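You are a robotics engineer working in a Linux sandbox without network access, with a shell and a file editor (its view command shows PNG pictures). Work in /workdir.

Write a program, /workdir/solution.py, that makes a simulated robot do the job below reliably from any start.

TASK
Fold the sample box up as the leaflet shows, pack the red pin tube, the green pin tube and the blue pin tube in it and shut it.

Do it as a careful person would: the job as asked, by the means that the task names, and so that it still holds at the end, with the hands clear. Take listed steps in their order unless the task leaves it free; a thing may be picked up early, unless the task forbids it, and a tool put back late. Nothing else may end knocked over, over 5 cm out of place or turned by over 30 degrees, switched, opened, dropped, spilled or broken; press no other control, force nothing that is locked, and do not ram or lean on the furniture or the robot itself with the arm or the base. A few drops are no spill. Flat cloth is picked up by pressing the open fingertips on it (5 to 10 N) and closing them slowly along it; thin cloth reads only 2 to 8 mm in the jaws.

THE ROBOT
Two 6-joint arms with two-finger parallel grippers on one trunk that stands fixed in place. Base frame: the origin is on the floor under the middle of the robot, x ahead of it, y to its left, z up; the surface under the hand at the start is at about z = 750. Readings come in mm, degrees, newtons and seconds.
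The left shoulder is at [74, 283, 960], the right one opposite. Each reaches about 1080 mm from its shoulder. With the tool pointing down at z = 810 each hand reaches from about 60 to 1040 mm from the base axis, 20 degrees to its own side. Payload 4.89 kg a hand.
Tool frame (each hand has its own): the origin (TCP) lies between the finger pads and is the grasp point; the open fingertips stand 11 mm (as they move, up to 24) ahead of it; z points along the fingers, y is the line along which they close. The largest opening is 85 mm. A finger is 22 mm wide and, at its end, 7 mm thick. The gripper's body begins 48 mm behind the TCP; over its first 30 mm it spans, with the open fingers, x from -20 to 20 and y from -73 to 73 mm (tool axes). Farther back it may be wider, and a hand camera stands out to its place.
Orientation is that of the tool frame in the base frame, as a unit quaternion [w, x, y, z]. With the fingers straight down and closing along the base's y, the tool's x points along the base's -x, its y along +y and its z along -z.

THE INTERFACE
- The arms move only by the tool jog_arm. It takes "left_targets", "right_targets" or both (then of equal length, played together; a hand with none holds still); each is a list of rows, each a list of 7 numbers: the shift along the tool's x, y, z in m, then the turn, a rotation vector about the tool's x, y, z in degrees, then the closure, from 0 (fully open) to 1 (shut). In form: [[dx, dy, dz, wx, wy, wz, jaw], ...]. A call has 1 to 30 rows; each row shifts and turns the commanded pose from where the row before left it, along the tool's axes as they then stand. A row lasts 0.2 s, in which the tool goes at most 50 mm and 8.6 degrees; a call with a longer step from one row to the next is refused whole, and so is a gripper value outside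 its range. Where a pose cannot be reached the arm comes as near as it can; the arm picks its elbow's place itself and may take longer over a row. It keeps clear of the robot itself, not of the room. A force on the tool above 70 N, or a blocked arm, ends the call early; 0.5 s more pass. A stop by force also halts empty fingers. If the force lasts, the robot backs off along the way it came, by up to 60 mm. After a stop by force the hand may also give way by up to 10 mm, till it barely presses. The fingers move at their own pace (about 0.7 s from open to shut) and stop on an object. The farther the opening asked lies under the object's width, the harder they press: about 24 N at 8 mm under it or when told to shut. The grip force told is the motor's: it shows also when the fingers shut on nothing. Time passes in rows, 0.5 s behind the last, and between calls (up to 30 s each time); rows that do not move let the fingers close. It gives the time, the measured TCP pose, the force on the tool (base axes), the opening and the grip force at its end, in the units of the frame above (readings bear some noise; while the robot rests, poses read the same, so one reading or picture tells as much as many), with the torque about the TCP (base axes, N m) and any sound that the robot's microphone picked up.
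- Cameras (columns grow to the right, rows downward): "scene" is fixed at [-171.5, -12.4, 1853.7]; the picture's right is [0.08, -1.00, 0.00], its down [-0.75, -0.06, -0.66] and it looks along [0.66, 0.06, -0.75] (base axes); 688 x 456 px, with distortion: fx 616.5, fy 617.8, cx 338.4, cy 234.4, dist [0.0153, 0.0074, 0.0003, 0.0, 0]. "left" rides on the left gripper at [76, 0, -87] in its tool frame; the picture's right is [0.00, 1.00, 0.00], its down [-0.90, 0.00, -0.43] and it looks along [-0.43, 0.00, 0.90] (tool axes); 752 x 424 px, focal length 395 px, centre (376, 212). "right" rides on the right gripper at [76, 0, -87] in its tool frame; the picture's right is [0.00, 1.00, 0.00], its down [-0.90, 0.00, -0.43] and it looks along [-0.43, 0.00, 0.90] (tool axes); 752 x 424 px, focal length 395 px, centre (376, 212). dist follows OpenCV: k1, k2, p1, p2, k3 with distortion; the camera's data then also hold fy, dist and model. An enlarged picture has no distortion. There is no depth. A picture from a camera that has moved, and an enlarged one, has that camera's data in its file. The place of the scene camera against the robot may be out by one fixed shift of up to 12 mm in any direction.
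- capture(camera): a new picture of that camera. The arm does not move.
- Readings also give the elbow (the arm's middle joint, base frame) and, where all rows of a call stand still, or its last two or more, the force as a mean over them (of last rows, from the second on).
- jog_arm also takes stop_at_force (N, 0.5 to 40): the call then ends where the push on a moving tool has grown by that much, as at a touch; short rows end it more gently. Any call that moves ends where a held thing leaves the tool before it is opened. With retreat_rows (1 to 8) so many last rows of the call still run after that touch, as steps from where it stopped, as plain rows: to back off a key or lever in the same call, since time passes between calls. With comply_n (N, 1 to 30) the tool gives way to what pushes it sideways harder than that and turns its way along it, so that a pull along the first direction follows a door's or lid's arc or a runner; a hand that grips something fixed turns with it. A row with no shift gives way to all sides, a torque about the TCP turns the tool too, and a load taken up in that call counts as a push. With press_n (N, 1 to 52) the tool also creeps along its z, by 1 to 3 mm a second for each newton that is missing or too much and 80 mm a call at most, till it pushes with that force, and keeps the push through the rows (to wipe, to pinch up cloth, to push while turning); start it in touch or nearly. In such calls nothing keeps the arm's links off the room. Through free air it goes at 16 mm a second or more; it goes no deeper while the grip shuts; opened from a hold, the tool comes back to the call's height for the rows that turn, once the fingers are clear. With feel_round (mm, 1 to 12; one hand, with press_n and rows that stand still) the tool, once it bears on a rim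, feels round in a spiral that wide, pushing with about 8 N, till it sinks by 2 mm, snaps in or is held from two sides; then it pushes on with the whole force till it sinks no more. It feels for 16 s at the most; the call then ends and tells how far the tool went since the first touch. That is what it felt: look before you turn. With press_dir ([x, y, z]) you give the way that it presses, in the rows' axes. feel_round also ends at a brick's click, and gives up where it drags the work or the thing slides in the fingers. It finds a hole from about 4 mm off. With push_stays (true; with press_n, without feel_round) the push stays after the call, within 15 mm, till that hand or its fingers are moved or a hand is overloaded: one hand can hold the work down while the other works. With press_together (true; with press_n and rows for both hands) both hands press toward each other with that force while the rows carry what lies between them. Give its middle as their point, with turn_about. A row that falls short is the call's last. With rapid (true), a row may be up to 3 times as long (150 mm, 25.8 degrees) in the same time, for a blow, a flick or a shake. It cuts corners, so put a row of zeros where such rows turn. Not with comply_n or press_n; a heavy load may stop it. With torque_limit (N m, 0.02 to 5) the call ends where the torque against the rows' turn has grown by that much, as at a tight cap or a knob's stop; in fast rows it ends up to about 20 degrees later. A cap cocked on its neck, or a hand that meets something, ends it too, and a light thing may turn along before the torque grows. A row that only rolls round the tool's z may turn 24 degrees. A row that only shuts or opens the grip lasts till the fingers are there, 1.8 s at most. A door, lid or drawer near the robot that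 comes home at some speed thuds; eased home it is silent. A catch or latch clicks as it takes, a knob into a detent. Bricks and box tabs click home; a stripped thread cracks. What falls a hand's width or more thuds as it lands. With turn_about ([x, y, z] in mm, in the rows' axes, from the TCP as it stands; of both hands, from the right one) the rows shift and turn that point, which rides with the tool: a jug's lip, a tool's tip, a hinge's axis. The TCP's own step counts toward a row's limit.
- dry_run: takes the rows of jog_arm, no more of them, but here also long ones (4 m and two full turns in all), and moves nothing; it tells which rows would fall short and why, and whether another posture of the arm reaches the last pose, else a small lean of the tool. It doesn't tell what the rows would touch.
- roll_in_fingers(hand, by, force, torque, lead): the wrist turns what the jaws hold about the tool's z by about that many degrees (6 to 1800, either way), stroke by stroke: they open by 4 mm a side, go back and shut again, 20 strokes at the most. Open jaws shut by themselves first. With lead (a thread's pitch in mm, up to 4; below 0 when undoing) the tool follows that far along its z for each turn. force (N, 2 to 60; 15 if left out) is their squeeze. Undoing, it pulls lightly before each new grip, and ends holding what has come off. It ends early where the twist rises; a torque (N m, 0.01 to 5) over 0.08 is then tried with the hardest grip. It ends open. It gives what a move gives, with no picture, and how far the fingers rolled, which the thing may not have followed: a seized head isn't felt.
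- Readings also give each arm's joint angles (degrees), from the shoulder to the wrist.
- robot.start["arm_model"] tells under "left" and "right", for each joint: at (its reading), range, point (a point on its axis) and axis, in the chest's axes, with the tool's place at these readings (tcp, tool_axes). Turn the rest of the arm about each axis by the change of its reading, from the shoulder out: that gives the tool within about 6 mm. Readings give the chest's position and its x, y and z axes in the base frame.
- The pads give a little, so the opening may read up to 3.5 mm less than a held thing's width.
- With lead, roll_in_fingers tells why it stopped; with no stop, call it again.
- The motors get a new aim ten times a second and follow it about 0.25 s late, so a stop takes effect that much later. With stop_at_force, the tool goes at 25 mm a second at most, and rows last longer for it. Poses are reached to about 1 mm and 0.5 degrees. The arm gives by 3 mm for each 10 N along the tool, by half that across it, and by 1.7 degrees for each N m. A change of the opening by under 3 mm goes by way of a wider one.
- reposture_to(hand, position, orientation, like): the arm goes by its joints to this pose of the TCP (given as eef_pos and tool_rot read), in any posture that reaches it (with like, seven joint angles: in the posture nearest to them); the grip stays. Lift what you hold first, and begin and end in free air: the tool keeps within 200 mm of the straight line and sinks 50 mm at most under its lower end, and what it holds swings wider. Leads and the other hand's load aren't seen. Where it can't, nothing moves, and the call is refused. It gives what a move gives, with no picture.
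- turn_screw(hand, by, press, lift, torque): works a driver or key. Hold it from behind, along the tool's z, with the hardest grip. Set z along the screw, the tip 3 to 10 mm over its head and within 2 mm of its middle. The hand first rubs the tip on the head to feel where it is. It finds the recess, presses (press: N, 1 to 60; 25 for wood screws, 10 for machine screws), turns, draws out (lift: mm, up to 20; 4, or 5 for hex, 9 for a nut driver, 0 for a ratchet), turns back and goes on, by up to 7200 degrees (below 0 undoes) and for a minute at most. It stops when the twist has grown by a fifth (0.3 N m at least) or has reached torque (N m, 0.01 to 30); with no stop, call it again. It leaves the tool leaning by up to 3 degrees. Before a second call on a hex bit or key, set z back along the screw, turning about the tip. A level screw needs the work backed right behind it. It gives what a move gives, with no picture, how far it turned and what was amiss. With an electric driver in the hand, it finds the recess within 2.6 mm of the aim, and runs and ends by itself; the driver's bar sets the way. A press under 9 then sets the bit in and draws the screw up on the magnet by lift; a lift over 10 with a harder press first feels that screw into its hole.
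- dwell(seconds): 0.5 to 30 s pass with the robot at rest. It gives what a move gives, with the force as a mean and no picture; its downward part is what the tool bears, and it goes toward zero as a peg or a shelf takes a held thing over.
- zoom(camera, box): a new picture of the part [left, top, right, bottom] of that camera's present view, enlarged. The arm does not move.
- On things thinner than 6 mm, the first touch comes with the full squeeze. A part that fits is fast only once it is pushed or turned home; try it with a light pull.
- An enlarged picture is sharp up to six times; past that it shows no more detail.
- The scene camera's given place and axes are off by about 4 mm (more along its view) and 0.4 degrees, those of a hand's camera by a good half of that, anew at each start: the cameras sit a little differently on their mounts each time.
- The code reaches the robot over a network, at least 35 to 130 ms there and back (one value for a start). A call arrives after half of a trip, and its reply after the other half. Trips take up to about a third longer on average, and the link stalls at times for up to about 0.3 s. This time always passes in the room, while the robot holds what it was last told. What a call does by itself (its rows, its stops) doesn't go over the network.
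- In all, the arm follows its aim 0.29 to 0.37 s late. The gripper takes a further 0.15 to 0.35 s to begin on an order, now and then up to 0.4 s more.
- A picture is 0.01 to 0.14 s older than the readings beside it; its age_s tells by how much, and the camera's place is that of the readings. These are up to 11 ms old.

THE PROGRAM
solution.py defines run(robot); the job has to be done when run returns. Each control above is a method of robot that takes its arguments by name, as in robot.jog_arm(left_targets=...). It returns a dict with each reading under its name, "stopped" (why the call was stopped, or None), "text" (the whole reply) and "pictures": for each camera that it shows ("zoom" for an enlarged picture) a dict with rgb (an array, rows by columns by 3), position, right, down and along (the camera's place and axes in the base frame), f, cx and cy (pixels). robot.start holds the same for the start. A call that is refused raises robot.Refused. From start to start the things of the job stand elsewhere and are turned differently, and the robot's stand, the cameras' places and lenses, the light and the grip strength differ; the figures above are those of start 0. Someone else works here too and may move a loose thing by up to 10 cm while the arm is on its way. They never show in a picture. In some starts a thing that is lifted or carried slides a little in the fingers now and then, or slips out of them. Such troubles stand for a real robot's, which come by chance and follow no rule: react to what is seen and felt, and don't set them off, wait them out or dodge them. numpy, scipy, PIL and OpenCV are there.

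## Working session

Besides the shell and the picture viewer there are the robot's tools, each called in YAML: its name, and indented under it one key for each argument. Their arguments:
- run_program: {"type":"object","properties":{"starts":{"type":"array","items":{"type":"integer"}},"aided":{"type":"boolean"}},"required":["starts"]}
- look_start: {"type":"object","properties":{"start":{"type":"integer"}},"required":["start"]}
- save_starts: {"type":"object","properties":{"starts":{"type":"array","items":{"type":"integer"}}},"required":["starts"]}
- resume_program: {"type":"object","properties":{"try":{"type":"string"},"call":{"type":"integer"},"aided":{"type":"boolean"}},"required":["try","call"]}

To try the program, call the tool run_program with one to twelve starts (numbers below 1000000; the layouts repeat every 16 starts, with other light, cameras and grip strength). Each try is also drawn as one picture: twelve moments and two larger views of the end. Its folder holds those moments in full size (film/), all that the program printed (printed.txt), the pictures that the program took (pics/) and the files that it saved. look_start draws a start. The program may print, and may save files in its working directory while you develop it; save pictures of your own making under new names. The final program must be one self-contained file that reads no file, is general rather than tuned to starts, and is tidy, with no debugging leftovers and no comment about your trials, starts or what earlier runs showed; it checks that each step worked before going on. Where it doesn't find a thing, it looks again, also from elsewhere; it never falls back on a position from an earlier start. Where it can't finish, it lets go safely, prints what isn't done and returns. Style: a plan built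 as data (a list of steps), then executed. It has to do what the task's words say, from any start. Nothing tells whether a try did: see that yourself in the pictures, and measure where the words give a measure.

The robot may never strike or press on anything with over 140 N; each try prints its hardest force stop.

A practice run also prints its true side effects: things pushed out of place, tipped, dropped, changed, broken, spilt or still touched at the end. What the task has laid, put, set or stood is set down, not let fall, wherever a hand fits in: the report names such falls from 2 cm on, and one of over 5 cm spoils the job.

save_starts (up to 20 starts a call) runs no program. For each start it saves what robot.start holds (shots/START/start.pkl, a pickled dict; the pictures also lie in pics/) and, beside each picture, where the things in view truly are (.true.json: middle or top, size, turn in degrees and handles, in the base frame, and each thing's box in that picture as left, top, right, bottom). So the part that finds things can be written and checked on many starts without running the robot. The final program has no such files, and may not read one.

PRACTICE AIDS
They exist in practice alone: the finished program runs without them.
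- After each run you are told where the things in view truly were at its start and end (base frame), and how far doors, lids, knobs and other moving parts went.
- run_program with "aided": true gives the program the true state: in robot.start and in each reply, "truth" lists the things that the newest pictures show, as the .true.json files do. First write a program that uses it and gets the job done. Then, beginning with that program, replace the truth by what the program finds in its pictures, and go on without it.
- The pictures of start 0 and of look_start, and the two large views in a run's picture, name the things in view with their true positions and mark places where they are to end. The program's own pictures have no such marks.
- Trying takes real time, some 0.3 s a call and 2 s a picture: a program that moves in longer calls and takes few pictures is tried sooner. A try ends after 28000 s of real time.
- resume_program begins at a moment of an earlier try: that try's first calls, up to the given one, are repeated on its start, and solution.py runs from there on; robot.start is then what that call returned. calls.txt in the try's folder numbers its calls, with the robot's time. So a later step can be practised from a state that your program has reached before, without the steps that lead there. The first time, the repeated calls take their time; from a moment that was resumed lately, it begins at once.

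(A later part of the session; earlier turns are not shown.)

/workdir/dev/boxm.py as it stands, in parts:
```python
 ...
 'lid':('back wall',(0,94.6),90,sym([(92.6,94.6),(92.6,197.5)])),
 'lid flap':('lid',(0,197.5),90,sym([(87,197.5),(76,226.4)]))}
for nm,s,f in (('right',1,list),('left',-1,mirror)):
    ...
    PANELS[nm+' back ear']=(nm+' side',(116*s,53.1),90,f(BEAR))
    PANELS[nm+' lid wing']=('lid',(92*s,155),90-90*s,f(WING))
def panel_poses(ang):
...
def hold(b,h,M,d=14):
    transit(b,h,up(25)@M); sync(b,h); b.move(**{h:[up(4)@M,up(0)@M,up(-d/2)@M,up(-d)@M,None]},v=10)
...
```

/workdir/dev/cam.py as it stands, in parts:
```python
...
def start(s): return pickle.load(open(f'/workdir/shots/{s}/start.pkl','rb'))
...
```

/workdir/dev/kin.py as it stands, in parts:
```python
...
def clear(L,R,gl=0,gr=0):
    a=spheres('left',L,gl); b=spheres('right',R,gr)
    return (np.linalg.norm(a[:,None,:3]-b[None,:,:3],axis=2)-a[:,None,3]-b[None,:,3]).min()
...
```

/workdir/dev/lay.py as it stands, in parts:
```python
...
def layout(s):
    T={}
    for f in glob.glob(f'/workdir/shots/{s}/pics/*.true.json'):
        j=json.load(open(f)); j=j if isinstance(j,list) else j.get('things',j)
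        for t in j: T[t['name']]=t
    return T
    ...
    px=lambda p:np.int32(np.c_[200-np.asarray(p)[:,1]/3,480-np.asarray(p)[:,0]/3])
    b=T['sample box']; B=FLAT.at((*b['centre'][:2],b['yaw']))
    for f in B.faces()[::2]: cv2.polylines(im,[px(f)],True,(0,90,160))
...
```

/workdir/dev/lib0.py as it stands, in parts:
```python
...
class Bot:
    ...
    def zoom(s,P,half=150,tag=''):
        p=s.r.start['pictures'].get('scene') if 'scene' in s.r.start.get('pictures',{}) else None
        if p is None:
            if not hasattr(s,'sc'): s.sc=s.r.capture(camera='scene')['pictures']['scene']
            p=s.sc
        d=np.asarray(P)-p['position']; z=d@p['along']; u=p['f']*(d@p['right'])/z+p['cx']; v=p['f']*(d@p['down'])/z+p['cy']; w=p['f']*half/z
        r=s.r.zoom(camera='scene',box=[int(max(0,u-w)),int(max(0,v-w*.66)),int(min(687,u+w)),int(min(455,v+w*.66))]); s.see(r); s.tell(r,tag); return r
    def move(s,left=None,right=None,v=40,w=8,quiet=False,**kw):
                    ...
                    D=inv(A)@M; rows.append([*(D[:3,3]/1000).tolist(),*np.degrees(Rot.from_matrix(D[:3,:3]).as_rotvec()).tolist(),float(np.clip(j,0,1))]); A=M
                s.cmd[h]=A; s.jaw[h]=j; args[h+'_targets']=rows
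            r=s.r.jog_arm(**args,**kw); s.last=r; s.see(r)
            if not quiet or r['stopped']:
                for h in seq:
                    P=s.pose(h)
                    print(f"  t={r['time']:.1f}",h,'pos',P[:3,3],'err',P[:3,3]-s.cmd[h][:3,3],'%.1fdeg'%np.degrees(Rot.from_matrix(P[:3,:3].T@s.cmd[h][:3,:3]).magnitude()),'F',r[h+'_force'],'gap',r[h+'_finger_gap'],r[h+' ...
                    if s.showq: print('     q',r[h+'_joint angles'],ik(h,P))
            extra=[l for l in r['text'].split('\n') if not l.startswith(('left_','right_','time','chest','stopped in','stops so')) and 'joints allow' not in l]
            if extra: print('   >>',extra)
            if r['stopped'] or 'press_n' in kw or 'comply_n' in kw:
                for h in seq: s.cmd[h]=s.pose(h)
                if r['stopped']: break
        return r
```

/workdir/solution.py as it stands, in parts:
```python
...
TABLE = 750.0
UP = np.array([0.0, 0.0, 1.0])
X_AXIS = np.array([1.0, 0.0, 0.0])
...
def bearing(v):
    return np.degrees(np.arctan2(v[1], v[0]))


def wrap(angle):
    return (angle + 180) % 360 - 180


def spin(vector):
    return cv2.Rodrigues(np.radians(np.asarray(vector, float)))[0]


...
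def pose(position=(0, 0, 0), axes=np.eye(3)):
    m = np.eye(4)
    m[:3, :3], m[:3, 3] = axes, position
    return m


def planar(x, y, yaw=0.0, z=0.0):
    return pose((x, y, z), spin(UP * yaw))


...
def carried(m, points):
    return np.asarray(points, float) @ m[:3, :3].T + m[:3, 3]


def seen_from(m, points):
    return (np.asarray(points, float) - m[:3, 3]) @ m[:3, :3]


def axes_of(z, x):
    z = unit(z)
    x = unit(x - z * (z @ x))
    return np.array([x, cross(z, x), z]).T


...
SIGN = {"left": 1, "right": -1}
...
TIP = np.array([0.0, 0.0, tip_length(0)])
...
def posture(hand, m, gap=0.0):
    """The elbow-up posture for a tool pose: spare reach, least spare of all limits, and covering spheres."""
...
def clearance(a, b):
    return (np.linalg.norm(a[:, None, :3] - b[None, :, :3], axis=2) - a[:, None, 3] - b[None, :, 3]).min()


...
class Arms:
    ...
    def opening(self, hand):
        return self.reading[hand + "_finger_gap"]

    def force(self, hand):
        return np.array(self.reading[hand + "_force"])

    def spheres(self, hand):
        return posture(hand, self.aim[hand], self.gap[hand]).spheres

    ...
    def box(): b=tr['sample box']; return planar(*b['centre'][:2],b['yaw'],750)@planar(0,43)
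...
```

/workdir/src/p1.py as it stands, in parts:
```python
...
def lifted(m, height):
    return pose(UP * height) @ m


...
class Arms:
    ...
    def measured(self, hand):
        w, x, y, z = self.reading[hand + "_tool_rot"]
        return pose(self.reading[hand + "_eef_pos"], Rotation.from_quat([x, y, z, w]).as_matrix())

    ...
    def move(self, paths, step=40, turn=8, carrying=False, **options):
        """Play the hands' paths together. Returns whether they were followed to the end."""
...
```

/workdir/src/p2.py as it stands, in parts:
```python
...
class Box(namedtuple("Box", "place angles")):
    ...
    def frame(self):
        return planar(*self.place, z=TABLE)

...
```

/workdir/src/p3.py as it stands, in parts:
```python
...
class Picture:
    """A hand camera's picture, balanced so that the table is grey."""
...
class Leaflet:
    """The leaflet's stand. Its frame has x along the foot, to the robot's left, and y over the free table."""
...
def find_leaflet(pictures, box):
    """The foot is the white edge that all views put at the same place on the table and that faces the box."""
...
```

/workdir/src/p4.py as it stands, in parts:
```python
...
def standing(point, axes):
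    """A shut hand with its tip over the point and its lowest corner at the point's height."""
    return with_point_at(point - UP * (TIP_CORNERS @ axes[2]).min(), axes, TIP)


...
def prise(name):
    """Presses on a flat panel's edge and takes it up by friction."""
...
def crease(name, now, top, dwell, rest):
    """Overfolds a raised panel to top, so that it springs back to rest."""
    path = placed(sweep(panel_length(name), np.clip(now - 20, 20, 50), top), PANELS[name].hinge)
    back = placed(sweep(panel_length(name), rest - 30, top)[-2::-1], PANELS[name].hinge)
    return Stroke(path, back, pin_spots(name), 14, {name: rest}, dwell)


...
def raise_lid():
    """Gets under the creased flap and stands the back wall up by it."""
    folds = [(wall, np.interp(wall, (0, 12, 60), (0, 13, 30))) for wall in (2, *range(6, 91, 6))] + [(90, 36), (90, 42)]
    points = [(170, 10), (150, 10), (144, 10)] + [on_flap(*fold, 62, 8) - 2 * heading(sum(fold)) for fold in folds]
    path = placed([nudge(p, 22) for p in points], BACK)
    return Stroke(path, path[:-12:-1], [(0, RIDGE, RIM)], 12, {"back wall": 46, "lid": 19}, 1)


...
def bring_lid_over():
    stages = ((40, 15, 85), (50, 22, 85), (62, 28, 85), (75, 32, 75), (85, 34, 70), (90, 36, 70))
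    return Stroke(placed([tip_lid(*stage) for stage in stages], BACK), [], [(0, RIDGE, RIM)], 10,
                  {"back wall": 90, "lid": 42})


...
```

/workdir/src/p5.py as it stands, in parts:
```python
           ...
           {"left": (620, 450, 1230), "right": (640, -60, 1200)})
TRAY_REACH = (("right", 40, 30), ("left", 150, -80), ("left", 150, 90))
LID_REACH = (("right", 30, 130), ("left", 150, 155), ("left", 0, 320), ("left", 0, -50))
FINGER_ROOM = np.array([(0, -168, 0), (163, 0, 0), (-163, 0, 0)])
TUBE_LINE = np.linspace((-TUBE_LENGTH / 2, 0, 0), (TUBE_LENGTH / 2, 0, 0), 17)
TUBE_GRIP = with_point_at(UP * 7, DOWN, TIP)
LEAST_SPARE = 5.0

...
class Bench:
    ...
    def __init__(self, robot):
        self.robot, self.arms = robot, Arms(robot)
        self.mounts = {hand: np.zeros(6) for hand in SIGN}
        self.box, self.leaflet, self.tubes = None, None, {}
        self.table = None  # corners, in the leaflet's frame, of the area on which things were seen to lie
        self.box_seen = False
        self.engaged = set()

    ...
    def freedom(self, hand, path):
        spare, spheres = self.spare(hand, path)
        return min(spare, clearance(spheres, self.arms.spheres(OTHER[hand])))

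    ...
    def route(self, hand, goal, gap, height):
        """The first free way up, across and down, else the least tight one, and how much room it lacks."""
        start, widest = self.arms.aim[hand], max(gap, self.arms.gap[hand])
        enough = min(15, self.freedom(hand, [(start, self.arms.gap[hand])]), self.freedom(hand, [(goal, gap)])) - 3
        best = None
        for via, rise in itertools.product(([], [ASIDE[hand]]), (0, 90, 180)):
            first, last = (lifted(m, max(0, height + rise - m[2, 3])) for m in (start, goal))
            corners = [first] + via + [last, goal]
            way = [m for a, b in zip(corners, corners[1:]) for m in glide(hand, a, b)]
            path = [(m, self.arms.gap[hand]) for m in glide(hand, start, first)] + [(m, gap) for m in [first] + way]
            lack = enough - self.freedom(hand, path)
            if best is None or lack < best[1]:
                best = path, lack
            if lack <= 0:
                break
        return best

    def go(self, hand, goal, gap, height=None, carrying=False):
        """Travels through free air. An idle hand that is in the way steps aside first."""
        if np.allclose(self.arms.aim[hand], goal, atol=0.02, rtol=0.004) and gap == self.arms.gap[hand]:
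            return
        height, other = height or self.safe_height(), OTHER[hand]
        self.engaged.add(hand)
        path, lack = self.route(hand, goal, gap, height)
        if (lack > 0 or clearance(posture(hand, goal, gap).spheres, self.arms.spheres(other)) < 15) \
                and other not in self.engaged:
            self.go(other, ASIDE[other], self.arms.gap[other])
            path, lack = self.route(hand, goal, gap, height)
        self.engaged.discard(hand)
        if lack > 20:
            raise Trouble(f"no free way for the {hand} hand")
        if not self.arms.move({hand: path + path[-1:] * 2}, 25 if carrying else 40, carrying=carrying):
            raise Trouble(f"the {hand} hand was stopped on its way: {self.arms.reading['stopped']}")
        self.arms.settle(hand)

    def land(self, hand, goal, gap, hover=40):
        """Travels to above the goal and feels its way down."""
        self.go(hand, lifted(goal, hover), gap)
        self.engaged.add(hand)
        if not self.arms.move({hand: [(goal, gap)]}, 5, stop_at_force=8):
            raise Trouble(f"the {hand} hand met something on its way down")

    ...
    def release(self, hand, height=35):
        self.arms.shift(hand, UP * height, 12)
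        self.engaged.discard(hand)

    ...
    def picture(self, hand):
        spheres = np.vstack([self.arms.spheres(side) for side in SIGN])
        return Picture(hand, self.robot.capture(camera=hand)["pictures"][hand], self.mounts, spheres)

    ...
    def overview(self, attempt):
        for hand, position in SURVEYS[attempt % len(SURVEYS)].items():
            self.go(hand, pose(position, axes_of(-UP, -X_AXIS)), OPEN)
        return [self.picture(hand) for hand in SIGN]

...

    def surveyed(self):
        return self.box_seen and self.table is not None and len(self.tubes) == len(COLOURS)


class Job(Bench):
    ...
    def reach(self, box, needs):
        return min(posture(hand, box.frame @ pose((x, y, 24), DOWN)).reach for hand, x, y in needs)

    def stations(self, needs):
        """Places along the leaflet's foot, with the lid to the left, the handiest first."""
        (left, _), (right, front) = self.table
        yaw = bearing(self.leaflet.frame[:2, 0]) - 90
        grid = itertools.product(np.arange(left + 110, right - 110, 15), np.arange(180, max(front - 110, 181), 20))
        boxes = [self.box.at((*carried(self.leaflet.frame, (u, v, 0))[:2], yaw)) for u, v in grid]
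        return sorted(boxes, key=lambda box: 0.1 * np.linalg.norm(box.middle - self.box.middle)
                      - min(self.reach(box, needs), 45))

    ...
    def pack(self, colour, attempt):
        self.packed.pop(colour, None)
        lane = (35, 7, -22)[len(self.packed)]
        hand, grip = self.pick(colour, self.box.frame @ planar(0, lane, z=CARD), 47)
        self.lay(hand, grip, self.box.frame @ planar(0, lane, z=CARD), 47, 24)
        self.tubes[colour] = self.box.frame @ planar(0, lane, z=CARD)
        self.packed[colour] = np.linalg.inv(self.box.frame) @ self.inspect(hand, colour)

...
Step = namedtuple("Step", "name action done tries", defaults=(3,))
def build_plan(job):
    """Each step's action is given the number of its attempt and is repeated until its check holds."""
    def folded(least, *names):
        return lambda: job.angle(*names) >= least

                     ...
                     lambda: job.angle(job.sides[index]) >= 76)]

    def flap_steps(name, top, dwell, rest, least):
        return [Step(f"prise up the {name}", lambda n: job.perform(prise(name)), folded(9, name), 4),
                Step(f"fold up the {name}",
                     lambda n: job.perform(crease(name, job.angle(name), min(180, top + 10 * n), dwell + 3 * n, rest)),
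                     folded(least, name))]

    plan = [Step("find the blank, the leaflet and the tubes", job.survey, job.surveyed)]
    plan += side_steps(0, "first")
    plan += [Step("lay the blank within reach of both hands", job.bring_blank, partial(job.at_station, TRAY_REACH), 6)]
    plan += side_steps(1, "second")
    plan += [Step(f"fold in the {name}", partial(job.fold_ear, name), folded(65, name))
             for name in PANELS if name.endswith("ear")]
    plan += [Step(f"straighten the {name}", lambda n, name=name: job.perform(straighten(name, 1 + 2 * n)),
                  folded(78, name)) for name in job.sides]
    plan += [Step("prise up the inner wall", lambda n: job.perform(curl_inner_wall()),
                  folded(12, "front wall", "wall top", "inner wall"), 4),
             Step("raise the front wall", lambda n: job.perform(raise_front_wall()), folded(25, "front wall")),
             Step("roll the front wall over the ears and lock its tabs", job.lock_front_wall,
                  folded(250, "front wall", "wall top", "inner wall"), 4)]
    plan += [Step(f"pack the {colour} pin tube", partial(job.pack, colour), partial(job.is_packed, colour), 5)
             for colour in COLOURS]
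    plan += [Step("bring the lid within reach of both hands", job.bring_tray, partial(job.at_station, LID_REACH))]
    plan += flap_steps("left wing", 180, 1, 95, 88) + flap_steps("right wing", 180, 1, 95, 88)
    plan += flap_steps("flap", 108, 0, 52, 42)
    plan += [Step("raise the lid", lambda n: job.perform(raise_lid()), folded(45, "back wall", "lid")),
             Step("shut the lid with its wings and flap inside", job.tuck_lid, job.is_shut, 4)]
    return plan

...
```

```bash
cd /workdir/src; python3 - <<'EOF'
s=open('p5.py').read()
s=s.replace("lane = (35, 7, -22)[len(self.packed)]","lane = (-20, 8, 35)[len(self.packed)]")
open('p5.py','w').write(s)
EOF
cat > t_dev.py <<'EOF'


import pickle,sys,time,traceback
np.set_printoptions(precision=1, suppress=True, linewidth=200)
SHORT=lambda n:''.join(w[0] for w in n.split()).upper()
def brief(a): return ' '.join(f'{SHORT(n)}{v:.0f}' for n,v in a.items() if abs(v)>1.5)
class Proxy:
    def __init__(s,r): s.r=r; s.n=RESUME['call'] if RESUME else 0; s.Refused=r.Refused; s.start=r.start; s.truth={}; s.fresh={}
    def __getattr__(s,name):
        def call(**kw):
            s.n+=1; r=getattr(s.r,name)(**kw); s.t=r.get('time',0)
            if r.get('truth') is not None and r.get('pictures'):
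                s.fresh={t['name'].replace('sample box ','').replace('lid wing','wing').replace('lid flap','flap'):t for t in r['truth']}; s.truth.update(s.fresh)
            if r.get('stopped'): print('   !',s.n,r['stopped'][:110],[r.get(h+'_force') for h in SIGN])
            for l in r['text'].splitlines():
                if l.startswith('heard') or 'short' in l and 'joints allow' not in l: print('   >',s.n,l[:150])
            return r
        return call
    def angles(s): return {n:s.truth[n]['now'] for n in PANELS if n in s.truth and 'now' in s.truth[n]}
    def place(s):
        b=s.truth.get('sample box'); return b and np.array([*b['centre'][:2],b['yaw']])
_Job=Job
class Job(_Job):
    shots=[]; states=[]
    def picture(s,hand):
        p=super().picture(hand); r=s.robot
        s.shots.append(dict(call=r.n,hand=hand,nominal=p.nominal,focal=p.focal,centre=p.centre,spheres=np.vstack([s.arms.spheres(h) for h in SIGN]),aim=dict(s.arms.aim),gap=dict(s.arms.gap),truth=dict(r.truth),fresh=list(r.fresh),box=s.box and tuple(s.box),why=sys._getframe(1).f_code.co_name+'/'+sys._getframe(2).f_code.co_name,step=STEP[0]))
        return p
    def peek(s,tag='',half=170):
        r=s.robot
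        if not hasattr(s,'sc'): s.sc=r.capture(camera='scene')['pictures']['scene']
        p=s.sc; d=s.box.frame[:3,3]+UP*30-p['position']; z=d@p['along']; u=p['f']*(d@p['right'])/z+p['cx']; v=p['f']*(d@p['down'])/z+p['cy']; w=p['f']*half/z
        r.zoom(camera='scene',box=[int(max(0,u-w)),int(max(0,v-w*.66)),int(min(687,u+w)),int(min(455,v+w*.66))])
        print('   peek',r.n,tag,brief({n:v for n,v in r.angles().items() if n in r.fresh}),r.place(),[s.arms.force(h).round().tolist() for h in SIGN],[s.arms.opening(h) for h in SIGN])
    def locate(s,pictures):
        r=s.robot
        if TRUE_FOLDS: s.box=s.box.folded({n:(v if abs(v)>1.5 else 0) for n,v in r.angles().items()})
        t0=time.process_time(); ok=super().locate(pictures)
        print(f'   look {r.n} t{r.t:.0f}',ok,s.box.place,brief(s.box.angles),f'cpu{time.process_time()-t0:.1f}')
        if r.truth: print('      err',wrap(s.box.place-r.place()),' '.join(f'{SHORT(n)}{v:.0f}({s.box.angles[n]-v:+.0f})' for n,v in r.angles().items() if abs(s.box.angles[n]-v)>4))
        return ok
    def cast(s,stroke):
        c=super().cast(stroke)
        if c.worker: print('   cast',round(c.score),c.worker,seen_from(s.box.frame,carried(c.hold,TIP)).round(),'lean',round(wrap(bearing(-c.hold[:2,2])-s.box.place[2])),round(np.degrees(np.arccos(-c.hold[2,2]))))
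        return c
    def inspect(s,hand,colour):
        m=super().inspect(hand,colour); t=s.robot.truth.get(colour+' pin tube')
        print('   tube',s.robot.n,colour,m[:3,3],round(bearing(m[:2,0])),'in box',seen_from(s.box.frame,m[:3,3])[:2],t and ('err',seen_from(m,t['centre']),round(wrap(bearing(m[:2,0])-t['yaw']+180),1)))
        return m
STEP=['']
_carry=carry_out
def carry_out(job,step):
    STEP[0]=step.name
    if RESUME and not RESUME.get('on'):
        if step.name!=RESUME['step']: return True
        RESUME['on']=True; st=pickle.loads(RESUME['state'])
        job.mounts.update(st['mounts']); job.box=Box(*st['box']); job.leaflet=Leaflet.__new__(Leaflet); job.leaflet.__dict__=st['leaflet']; job.__dict__.update(st['rest']); job.box_seen=True
    if STOP and step.name.startswith(STOP): raise SystemExit
    print('##',job.robot.n,step.name)
    if job.leaflet: job.states.append(dict(call=job.robot.n,step=step.name,state=pickle.dumps(dict(mounts=job.mounts,box=tuple(job.box),leaflet=job.leaflet.__dict__,rest={k:v for k,v in job.__dict__.items() if k not in ('robot','arms','mounts','box','leaflet','sc')}))))
    JOB[:]=[job]
    return _carry(job,step)
_run=run; JOB=[]
def run(robot):
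    out=sys.stdout; sys.stdout=open('log.txt','w')
    try: _run(Proxy(robot))
    except SystemExit: pass
    except Exception: print(traceback.format_exc())
    sys.stdout.close(); sys.stdout=out
    pickle.dump(dict(shots=Job.shots,states=Job.states,mounts=JOB and JOB[0].mounts),open('data.pkl','wb'))
EOF
cat > ../dev/mk <<'EOF'
#!/usr/bin/env python3
"""mk [true] [stop=NAME] [resume=RUN:STEP_PREFIX] [extra=file] | final"""
import sys,pickle,glob
A=dict((a.split('=',1)+[True])[:2] for a in sys.argv[1:])
s=''.join(open(f'/workdir/src/p{i}.py').read().rstrip('\n')+'\n\n\n' for i in range(1,6)).rstrip('\n')+'\n'
if 'final' not in A:
    R=None
    if 'resume' in A:
        run,step=A['resume'].split(':'); d=glob.glob(f'/workdir/runs/{run}')[0]
        R=next(x for x in pickle.load(open(d+'/data.pkl','rb'))['states'] if x['step'].startswith(step)); print(d.split('/')[-1],'call',R['call'],R['step'])
    s+=f"\nTRUE_FOLDS={'true' in A}\nSTOP={A.get('stop')!r}\nRESUME={R!r}\n"+open('/workdir/src/t_dev.py').read()
    if 'extra' in A: s+=open('/workdir/dev/'+A['extra']).read()
compile(s,'solution.py','exec'); open('/workdir/solution.py','w').write(s)
EOF
cd ../dev; cat > fake.py <<'EOF'
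import sys,pickle,glob,os,time,json
exec(''.join(open(f'/workdir/src/p{i}.py').read() for i in range(1,6)))
from lay import layout
np.set_printoptions(precision=0, suppress=True, linewidth=200)
LF=pickle.load(open('leaflets.pkl','rb')) if os.path.exists('leaflets.pkl') else {}
class Fake:
    class Refused(Exception): pass
    def __init__(s):
        s.m={'left':pose((685,349,1077),axes_of(-UP,-X_AXIS)),'right':pose((556,-219,1037),axes_of(-UP,-X_AXIS))}; s.g=dict(left=85,right=85); s.t=0; s.n=0; s.worst=[99,99]
    def reading(s):
        r=dict(text='',stopped=None); s.n+=1
        for h in SIGN:
            q=Rotation.from_matrix(s.m[h][:3,:3]).as_quat(); r.update({h+'_eef_pos':s.m[h][:3,3].copy(),h+'_tool_rot':[q[3],*q[:3]],h+'_finger_gap':s.g[h],h+'_force':[0,0,30]})
        return r
    def dwell(s,seconds): s.t+=seconds; return s.reading()
    def jog_arm(s,left_targets=None,right_targets=None,**kw):
        T={h:t for h,t in (('left',left_targets),('right',right_targets)) if t}
        for i in range(len(left_targets or right_targets)):
            for h,t in T.items():
                r=np.array(t[i]); assert np.linalg.norm(r[:3])<=.05 and np.linalg.norm(r[3:6])<=8.6
                s.m[h]=s.m[h]@pose(r[:3]*1000,spin(r[3:6])); s.g[h]=85*(1-r[6])
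            if i%2==0:
                P=[posture(h,s.m[h],s.g[h]) for h in SIGN]; s.worst=np.minimum(s.worst,[min(p.margin for p in P),clearance(P[0].spheres,P[1].spheres)])
            s.t+=.2
        s.t+=.6; return s.reading()
_J=Job
class Job(_J):
    def look(s): s.box_seen=True; s.picture=lambda h:None; s.locate=lambda p:True; s.spot_tubes=lambda p:None; return super().look()
    def confirm(s,*a): pass
    def holds_tube(s,h): return True
    def survey(s,n):
        s.overview(0); b=T['sample box']; s.box=FLAT.at((*b['centre'][:2],b['yaw']))
        s.tubes={c:planar(*T[c+' pin tube']['centre'][:2],T[c+' pin tube']['yaw']+180,TABLE) if c+' pin tube' in T else planar(450,-200,0,TABLE) for c in COLOURS}
        s.leaflet=Leaflet.__new__(Leaflet); s.leaflet.__dict__=LF[S]
        foot = [(x * s.leaflet.half, -s.leaflet.DEPTH / 2, 0) for x in (-1, 1)]
        things = [s.box.points()] + [carried(tube, TUBE_LINE) for tube in s.tubes.values()]
        points = np.vstack([foot, seen_from(s.leaflet.frame, np.vstack(things))])[:, :2]
        s.table = points.min(0), points.max(0)
    def inspect(s,h,c): return s.tubes[c]
    def in_hand(s,hand,colour,grip): return grip
    def cast(s,st):
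        c=super().cast(st); LOG.append(f"{c.worker and c.worker[0].upper()}{c.score:.0f}"+(f"/{np.degrees(np.arccos(-c.hold[2,2])):.0f}" if c.worker else '')); return c
    def drag(s,h,g,b,*a): LOG.append(f'drag {h[0]} {b[-1].place}'); super().drag(h,g,b,*a)
    def pick(s,c,*a): r=super().pick(c,*a); LOG.append('pick '+r[0][0]); return r
for S in (map(int,sys.argv[1:]) if sys.argv[1:] else sorted(LF)):
    T=layout(S); r=Fake(); job=Job(r); LOG=[]; t0=time.time()
    for st in build_plan(job):
        r.worst=[99,99]; ok=carry_out(job,st)
        if min(r.worst)<0: LOG.append(f'<<{st.name} {r.worst}>>')
        if not ok: LOG.append('FAILED '+st.name); break
    print(S,' '.join(LOG),f'| t{r.t:.0f} n{r.n} cpu{time.time()-t0:.0f}')
EOF
cat > lf.py <<'EOF'
import pickle,glob,re,os
exec(''.join(open(f'/workdir/src/p{i}.py').read() for i in (1,2,3)))
from lay import layout
LF={}
def load(p,mounts): return Picture(p['hand'],p,mounts,np.vstack([posture(h,p['tool'][h],p['gaps'][h]).spheres for h in SIGN]))
for d in sorted(glob.glob('/workdir/runs/034*')):
    s=int(d.split('start')[1]); P=pickle.load(open(d+'/pics.pkl','rb')); b=layout(s)['sample box']
    LF[s]=find_leaflet([load(p,{h:np.zeros(6) for h in SIGN}) for p in P[:8]],FLAT.at((*b['centre'][:2],b['yaw']))).__dict__
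for s in (11,13):
    l=layout(s)['leaflet']; LF[s]=dict(frame=planar(*l['centre'][:2],l['yaw']+180,750)@planar(0,92),half=209)
for f in glob.glob('/workdir/runs/*/data.pkl'):
    st=pickle.load(open(f,'rb'))['states']
    if st: LF[int(re.search(r'start(\d+)',f).group(1))%16]=pickle.loads(st[0]['state'])['leaflet']
pickle.dump(LF,open('leaflets.pkl','wb')); print(sorted(LF))
EOF
python3 lf.py; python3 fake.py 1 2>&1 | tail -20
```

```text
[0, 1, 2, 3, 4, 10, 11, 12, 13, 15]
Traceback (most recent call last):
  File "/workdir/dev/fake.py", line 48, in <module>
    r.worst=[99,99]; ok=carry_out(job,st)
                        ~~~~~~~~~^^^^^^^^
  File "<string>", line 1408, in carry_out
  File "/workdir/dev/fake.py", line 32, in survey
    s.overview(0); b=T['sample box']; s.box=FLAT.at((*b['centre'][:2],b['yaw']))
    ~~~~~~~~~~^^^
  File "<string>", line 988, in overview
  File "<string>", line 938, in picture
AttributeError: 'Fake' object has no attribute 'capture'
```

```bash
cd /workdir/dev; sed -i 's/^    def confirm(s,\*a): pass/&\n    def picture(s,h): pass/' fake.py; (python3 fake.py 0 1 2 3 4 > a.txt 2>&1 & python3 fake.py 10 11 12 13 15 > b.txt 2>&1; wait); cat a.txt b.txt | tail -40
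```

```text
0 L50/15 None-inf L50/15 L50/15 pick r pick r drag l [682. 107. -50.] R50/15 R50/15 R45/27 L42/40 L18/15 L35/15 R50/15 R46/27 R27/27 <<roll the front wall over the ears and lock its tabs [52. -3.]>> pick r pick r pick r drag l [625.  59. -50.] L50/15 L46/15 R43/15 L29/40 L38/40 L42/40 L36/40 L42/40 <<shut the lid with its wings and flap inside [52. -3.]>> | t922 n305 cpu21
lay the blank within reach of both hands: there is no room to work on the blank
lay the blank within reach of both hands: there is no room to work on the blank
lay the blank within reach of both hands: there is no room to work on the blank
lay the blank within reach of both hands: there is no room to work on the blank
lay the blank within reach of both hands: there is no room to work on the blank
lay the blank within reach of both hands: there is no room to work on the blank
1 L50/15 None-inf L50/15 L50/15 FAILED lay the blank within reach of both hands | t91 n25 cpu17
2 L50/15 R50/15 L50/15 L50/15 pick r drag l [736. 118.   0.] drag l [736. 118.   0.] drag l [736. 118.   0.] drag l [736. 118.   0.] drag l [736. 118.   0.] FAILED lay the blank within reach of both hands | t251 n80 cpu3
3 R50/15 L50/15 R50/15 R50/15 pick r pick r drag l [647. 177. -49.] R50/15 R45/15 R45/27 L42/40 L20/15 L35/15 R50/15 R46/27 R27/27 <<roll the front wall over the ears and lock its tabs [52. -3.]>> pick r pick r pick r drag l [579. 118. -49.] L50/15 L46/15 R43/15 L37/27 L38/40 L42/40 L36/40 L42/40 <<shut the lid with its wings and flap inside [52. -3.]>> | t928 n309 cpu24
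fold up the right wing: the fold is out of reach
fold up the right wing: the fold is out of reach
fold up the right wing: the fold is out of reach
4 R50/15 None-inf pick r R50/15 R50/15 pick l pick r pick r drag l [660.  52. -46.] R50/15 R50/15 R45/27 L42/40 R18/40 L35/15 R50/15 R46/15 R27/27 <<roll the front wall over the ears and lock its tabs [51. -3.]>> pick l pick r pick r L50/15 L46/15 L43/27 <<prise up the right wing [-5.  0.]>> None-inf None-inf None-inf FAILED fold up the right wing | t739 n252 cpu19
fold up the right wing: the fold is out of reach
fold up the right wing: the fold is out of reach
fold up the right wing: the fold is out of reach
10 None-inf L46/27 L46/27 L46/27 pick r pick r drag l [674.  77. -44.] L50/15 L50/15 R45/27 L42/40 R18/40 L35/15 R50/15 R46/15 R27/27 <<roll the front wall over the ears and lock its tabs [51. -3.]>> pick r pick r pick r drag l [632.  33. -44.] L50/15 L46/15 L42/27 None-inf None-inf None-inf FAILED fold up the right wing | t726 n242 cpu20
11 L50/15 R41/27 L50/15 L50/15 pick r drag l [680. 149. -51.] R42/15 L39/40 R45/27 L42/40 L19/15 L35/15 R50/15 R46/27 R27/27 <<roll the front wall over the ears and lock its tabs [52. -3.]>> pick r pick r pick r drag l [598.  82. -51.] L50/15 L46/15 R45/15 L22/27 L38/40 L42/40 L36/40 L42/40 <<shut the lid with its wings and flap inside [52. -3.]>> | t894 n293 cpu20
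12 R50/15 None-inf R50/15 R50/15 pick l pick r pick r drag l [643. -39. -43.] R50/15 R50/15 R45/27 R42/40 R18/40 L35/15 R50/15 R46/15 R27/27 <<roll the front wall over the ears and lock its tabs [51. -3.]>> pick l pick r pick r drag l [612. -72. -43.] L50/15 L46/15 R50/15 R46/15 L38/40 L42/40 L36/40 L42/40 <<shut the lid with its wings and flap inside [48. -3.]>> | t944 n316 cpu28
13 L50/15 None-inf L50/15 L50/15 pick r drag l [686. 104. -45.] R47/15 R42/40 R45/27 L42/40 R15/40 L35/15 R50/15 R46/15 R27/27 <<roll the front wall over the ears and lock its tabs [51. -3.]>> pick r pick r pick r drag l [633.  51. -45.] L50/15 L46/15 L43/27 L32/27 <<fold up the right wing [ -1. -16.]>> L38/40 L42/40 L36/40 L42/40 <<shut the lid with its wings and flap inside [52. -3.]>> | t951 n312 cpu20
15 None-inf R47/15 R47/15 R46/27 pick r drag l [686. 109. 315.] L50/15 L50/15 R45/27 L42/40 R15/40 L35/15 R50/15 R46/15 R27/27 <<roll the front wall over the ears and lock its tabs [51. -3.]>> pick r pick r pick r drag l [619.  69. 315.] L50/15 L46/15 L43/27 L40/27 L38/40 L42/40 L36/40 L42/40 <<shut the lid with its wings and flap inside [52. -3.]>> | t944 n308 cpu19
```

```bash
cd /workdir/dev; cat > g1.py <<'EOF'
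import sys
src=open('fake.py').read().split('for S in')[0]; exec(src)
LOG=[]
job=Job(Fake()); yaw=float(sys.argv[1])
A={'front wall':90,'wall top':90,'inner wall':90}
for e in ('left','right'): A.update({e+' side':88,e+' front ear':90,e+' back ear':88})
for x,y in eval(sys.argv[2]):
    job.box=FLAT.at((x,y,yaw)).folded(A); job.leaflet=Leaflet.__new__(Leaflet); job.leaflet.half=209; job.leaflet.frame=job.box.frame@planar(240,50,90)
    LOG.clear()
    for st in (prise('left wing'),crease('left wing',17,180,1,95),prise('right wing'),crease('right wing',17,180,1,95),prise('flap'),crease('flap',17,108,1,52),raise_lid(),bring_lid_over()):
        job.cast(st); job.box=job.box.folded(st.folds)
    print(yaw,x,y,[round(job.reach(job.box,[n])) for n in LID_REACH],' '.join(LOG))
EOF
python3 g1.py -45 "[(620,100),(580,60),(540,20),(660,20),(620,-20),(580,-60),(560,140),(520,100)]" > a.txt & python3 g1.py 0 "[(680,60),(680,0),(680,-60),(680,-120),(620,60),(620,0),(620,-60),(720,-100)]" >b.txt; wait; cat a.txt b.txt
```

```text
-45.0 620 100 [25, 83, 129, 290] L50/15 L46/15 L44/27 L38/27 L38/40 L42/40 L36/40 L42/40
-45.0 580 60 [81, 103, 163, 298] L50/15 L46/15 R50/15 R44/15 L38/40 L42/40 L36/40 L42/40
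-45.0 540 20 [139, 120, 195, 301] L50/15 L46/15 R50/15 R46/15 L38/40 L42/40 L36/40 L42/40
-45.0 660 20 [43, 13, 76, 209] L50/15 L46/15 L41/27 None-inf L38/40 L42/40 L36/40 L42/40
-45.0 620 -20 [99, 30, 106, 214] L50/15 L46/15 R50/15 R45/15 L38/40 L42/40 L36/40 L42/40
-45.0 580 -60 [156, 44, 133, 215] L50/15 L46/15 R50/15 R46/15 L38/40 L42/40 L36/40 L42/40
-45.0 560 140 [41, 154, 194, 299] L50/15 L46/15 L46/27 L45/27 L38/40 L42/40 L36/40 L42/40
-45.0 520 100 [98, 176, 230, 291] L50/15 L46/15 R50/15 R46/15 L38/40 L42/40 L36/40 L42/40
0.0 680 60 [29, 124, 302, 178] L46/27 R46/27 L33/27 L22/27 L38/40 L42/40 L36/40 L42/40
0.0 680 0 [69, 107, 295, 143] L46/27 L46/27 L33/27 L27/40 L38/40 L42/40 L36/40 L42/40
0.0 680 -60 [107, 85, 283, 105] L46/27 L46/27 L40/27 L39/27 L38/40 L42/40 L36/40 L42/40
0.0 680 -120 [142, 60, 265, 65] L46/27 L46/27 R42/27 L40/27 L38/40 L42/40 L36/40 L42/40
0.0 620 60 [72, 183, 299, 228] L47/15 L46/27 L33/27 L22/27 L38/40 L42/40 L36/40 L42/40
0.0 620 0 [114, 164, 306, 191] L46/27 L46/27 R40/27 L22/27 L38/40 L42/40 L36/40 L42/40
0.0 620 -60 [154, 140, 320, 150] L46/27 L46/27 R44/27 L40/27 L38/40 L42/40 L36/40 L42/40
0.0 720 -100 [97, 32, 233, 48] L46/27 L46/27 L40/27 None-inf L38/40 L42/40 L36/40 L42/40
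```

```bash
cd /workdir/src; python3 - <<'EOF'
s=open('p5.py').read()
s=s.replace('''LID_REACH = (("right", 30, 130), ("left", 150, 155), ("left", 0, 320), ("left", 0, -50))''','''LID_REACH = (("right", 140, 155), ("left", 0, 320), ("left", 0, 0))''')
s=s.replace('''    def surveyed(self):''','''    def feel_table(self, attempt):
        """Touches the table to learn how far it reaches toward the robot."""
        things = cKDTree(np.vstack([self.box.points()] + [carried(tube, TUBE_LINE) for tube in self.tubes.values()]))
        for distance in np.arange(WORK_DEPTH, self.table[1][1], -35):
            spots = carried(self.leaflet.frame, [(u, distance, 0) for u in range(-150, 151, 30)])
            touch = standing(spots[things.query(spots)[0].argmax()], axes_of(-UP, -X_AXIS))
            hand = max(SIGN, key=lambda side: posture(side, touch).margin)
            self.land(hand, lifted(touch, 8), 0)
            self.arms.move({hand: [(lifted(touch, -10), 0)]}, 3, stop_at_force=5)
            touched = self.arms.measured(hand)[2, 3] > touch[2, 3] - 5
            self.release(hand)
            if touched:
                self.table[1][1] = distance
                break
        self.table_felt = True

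    def surveyed(self):''')
s=s.replace("        self.box_seen = False\n        self.engaged","        self.box_seen = self.table_felt = False\n        self.engaged")
s=s.replace("LEAST_SPARE = 5.0","WORK_DEPTH = 420.0\nLEAST_SPARE = 5.0")
s=s.replace('''job.survey, job.surveyed)]''','''job.survey, job.surveyed),
            Step("feel how far the table reaches", job.feel_table, lambda: job.table_felt)]''')
s=s.replace('''np.arange(180, max(front - 110, 181), 20))
        boxes = [self.box.at((*carried(self.leaflet.frame, (u, v, 0))[:2], yaw)) for u, v in grid]
        return sorted(boxes, key=lambda box: 0.1 * np.linalg.norm(box.middle - self.box.middle)
                      - min(self.reach(box, needs), 45))''','''np.arange(180, max(front - 95, 181), 20))
        boxes = [(self.box.at((*carried(self.leaflet.frame, (u, v, 0))[:2], yaw)), u, v) for u, v in grid]
        boxes.sort(key=lambda item: 0.1 * (abs(item[2] - 245) - item[1]) - min(self.reach(item[0], needs), 50))
        return [box for box, _, _ in boxes]''')
s=s.replace('''        """The first free way up, across and down, else the least tight one, and how much room it lacks."""
        start, widest = self.arms.aim[hand], max(gap, self.arms.gap[hand])''','''        """The first free way up, across and down, else the least tight one, and the room that it leaves."""
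        start = self.arms.aim[hand]''')
s=s.replace('''            lack = enough - self.freedom(hand, path)
            if best is None or lack < best[1]:
                best = path, lack
            if lack <= 0:''','''            room = self.freedom(hand, path)
            if best is None or room > best[1]:
                best = path, room
            if room >= enough:''')
s=s.replace('''        path, lack = self.route(hand, goal, gap, height)
        if (lack > 0 or clearance(posture(hand, goal, gap).spheres, self.arms.spheres(other)) < 15) \\
                and other not in self.engaged:''','''        path, room = self.route(hand, goal, gap, height)
        if room < 12 and other not in self.engaged:''').replace("path, lack = self","path, room = self").replace("if lack > 20:","if room < -10:")
open('p5.py','w').write(s)
EOF
cd ../dev; sed -i "s/s.m\[h\]=s.m\[h\]@pose(r\[:3\]\*1000,spin(r\[3:6\]));/& s.m[h][2,3]=max(s.m[h][2,3],773 if kw.get('stop_at_force')==5 else 0);/" fake.py;  (python3 fake.py 0 1 2 3 4 > a.txt 2>&1 & python3 fake.py 10 11 12 13 15 > b.txt 2>&1; wait); cat a.txt b.txt | sed 's/<<[^>]*-3\.\]>>//g' | tail -40
```

```text
0 L50/15 None-inf L50/15 L50/15 pick r drag l [681. 132. -50.] R50/15 R50/15 R45/27 L42/40 L19/15 L35/15 R50/15 R46/27 R27/27  pick r pick r pick r drag l [590.  30. -50.] L50/15 L46/15 R50/15 R46/15 L38/40 L42/40 L36/40 L42/40  | t918 n302 cpu20
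1 L50/15 None-inf L50/15 L50/15 pick r pick r pick r drag l [689. 122. -47.] R50/15 R50/15 R45/27 L42/40 L17/15 L35/15 R50/15 R46/27 R27/27  pick r pick r pick r drag l [591.  30. -47.] L50/15 L46/15 R50/15 R46/15 L38/40 L42/40 L36/40 L42/40  | t951 n318 cpu20
fold up the right wing: the fold is out of reach
fold up the right wing: the fold is out of reach
fold up the right wing: the fold is out of reach
2 L50/15 R50/15 L50/15 L50/15 pick r drag l [696. 102.   0.] L46/27 L43/15 L7/40 L42/40 R25/27 L28/40 R50/15 R46/15 R27/27 <<roll the front wall over the ears and lock its tabs [33. -6.]>> pick r pick r pick r drag r [ 699. -153.    0.] L46/27 L46/27 L41/27 None-inf None-inf None-inf FAILED fold up the right wing | t727 n247 cpu17
3 R50/15 L50/15 R50/15 R50/15 pick r pick r drag l [634. 192. -49.] R50/15 R50/15 R45/27 L42/40 L23/15 L35/15 R50/15 R46/27 R27/27  pick r pick r pick l drag l [543. 113. -49.] L50/15 L46/15 R50/15 R46/15 L38/40 L42/40 L36/40 L42/40  | t923 n306 cpu20
4 R50/15 None-inf pick r R50/15 R50/15 pick r pick r drag l [685. 133. -46.] R50/15 R50/15 R45/27 L42/40 L16/15 L35/15 R50/15 R46/27 R27/27  pick r pick r pick r drag l [623. -39. -46.] L50/15 L46/15 R50/15 R46/15 L38/40 L42/40 L36/40 L42/40  | t957 n319 cpu20
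10 None-inf L46/27 L46/27 L46/27 pick r pick r drag l [691. 123. -44.] L50/15 L50/15 R45/27 L42/40 R15/40 L35/15 R50/15 R46/15 R27/27  pick r pick r pick r drag l [601.   1. -44.] L50/15 L46/15 R50/15 R46/15 L38/40 L42/40 L36/40 L42/40  | t941 n312 cpu20
11 L50/15 R41/27 L50/15 L50/15 drag l [630. 186. -51.] R50/15 R50/15 R45/27 L42/40 L24/15 L35/15 R50/15 R46/27 R27/27  pick r pick r pick r drag l [537. 110. -51.] L50/15 L46/15 R50/15 R46/15 L38/40 L42/40 L36/40 L42/40  | t881 n289 cpu18
fold up the right wing: the fold is out of reach
fold up the right wing: the fold is out of reach
fold up the right wing: the fold is out of reach
12 R50/15 None-inf R50/15 R50/15 pick r pick l pick r drag l [634.  10. -43.] R50/15 R50/15 R45/27 L42/40 R18/40 L35/15 R50/15 R46/15 R27/27  pick r pick l pick r L50/15 L46/15 R44/15 None-inf None-inf None-inf FAILED fold up the right wing | t716 n244 cpu20
13 L50/15 None-inf L50/15 L50/15 pick r drag l [669. 143. -45.] R50/15 R50/15 R45/27 L42/40 L17/15 L35/15 R50/15 R46/27 R27/27  pick r pick r pick r drag l [573.  48. -45.] L50/15 L46/15 R50/15 R46/15 L38/40 L42/40 L36/40 L42/40  | t923 n306 cpu21
15 None-inf R47/15 R47/15 R46/27 pick r drag l [686. 109. 315.] L50/15 L50/15 R45/27 L42/40 R15/40 L35/15 R50/15 R46/15 R27/27  pick r pick r pick r drag l [605.  -1. 315.] L50/15 L46/15 R50/15 R46/15 L38/40 L42/40 L36/40 L42/40  | t910 n299 cpu20
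```

```bash
cd /workdir/src; python3 - <<'EOF'
s=open('p5.py').read()
s=s.replace('''TRAY_REACH = (("right", 40, 30), ("left", 150, -80), ("left", 150, 90))
LID_REACH = (("right", 140, 155), ("left", 0, 320), ("left", 0, 0))''','''# Points of the box that one of the named hands has to reach.
TRAY_REACH = ((["right"], 40, 30), (["left"], 150, -80), (["left"], 150, 90))
LID_REACH = ((["right"], 60, 150), (["left"], 0, 320), (["left", "right"], 190, 155))''')
s=s.replace('''        return min(posture(hand, box.frame @ pose((x, y, 24), DOWN)).reach for hand, x, y in needs)''','''        return min(max(posture(hand, box.frame @ pose((x, y, 24), DOWN)).reach for hand in hands)
                   for hands, x, y in needs)''')
open('p5.py','w').write(s)
EOF
cd ../dev;  (python3 fake.py 0 1 2 3 4 > a.txt 2>&1 & python3 fake.py 10 11 12 13 15 > b.txt 2>&1; wait); cat a.txt b.txt | sed 's/<<[^>]*-3\.\]>>//g; s/ .*pick . drag/ drag/' | tail -40; ./mk true
```

```text
0 drag l [590.  30. -50.] L50/15 L46/15 R50/15 R46/15 L38/40 L42/40 L36/40 L42/40  | t918 n302 cpu17
1 drag l [588.  55. -47.] L50/15 L46/15 R50/15 R44/15 L38/40 L42/40 L36/40 L42/40  | t949 n320 cpu20
2 drag l [698. -33.   0.] L46/27 L46/27 L39/27 L39/27 L38/40 L42/40 L36/40 L42/40  | t945 n316 cpu24
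3 drag l [543. 113. -49.] L50/15 L46/15 R50/15 R46/15 L38/40 L42/40 L36/40 L42/40  | t923 n306 cpu21
4 drag l [613. -50. -46.] L50/15 L46/15 R50/15 R46/15 L38/40 L42/40 L36/40 L42/40  | t957 n319 cpu22
10 drag l [593.  50. -44.] L50/15 L46/15 R49/15 L43/27 L38/40 L42/40 L36/40 L42/40  | t961 n318 cpu18
11 drag l [549. 120. -51.] L50/15 L46/15 R50/15 R46/15 L38/40 L42/40 L36/40 L42/40  | t882 n289 cpu21
12 drag l [626. -86. -43.] L50/15 L46/27 R50/15 R46/15 L38/40 L42/40 L36/40 L42/40  | t958 n320 cpu26
13 drag l [584.  58. -45.] L50/15 L46/15 R50/15 R44/15 L38/40 L42/40 L36/40 L42/40  | t921 n306 cpu24
15 drag l [595. -12. 315.] L50/15 L46/15 R50/15 R46/15 L38/40 L42/40 L36/40 L42/40  | t911 n299 cpu22
```

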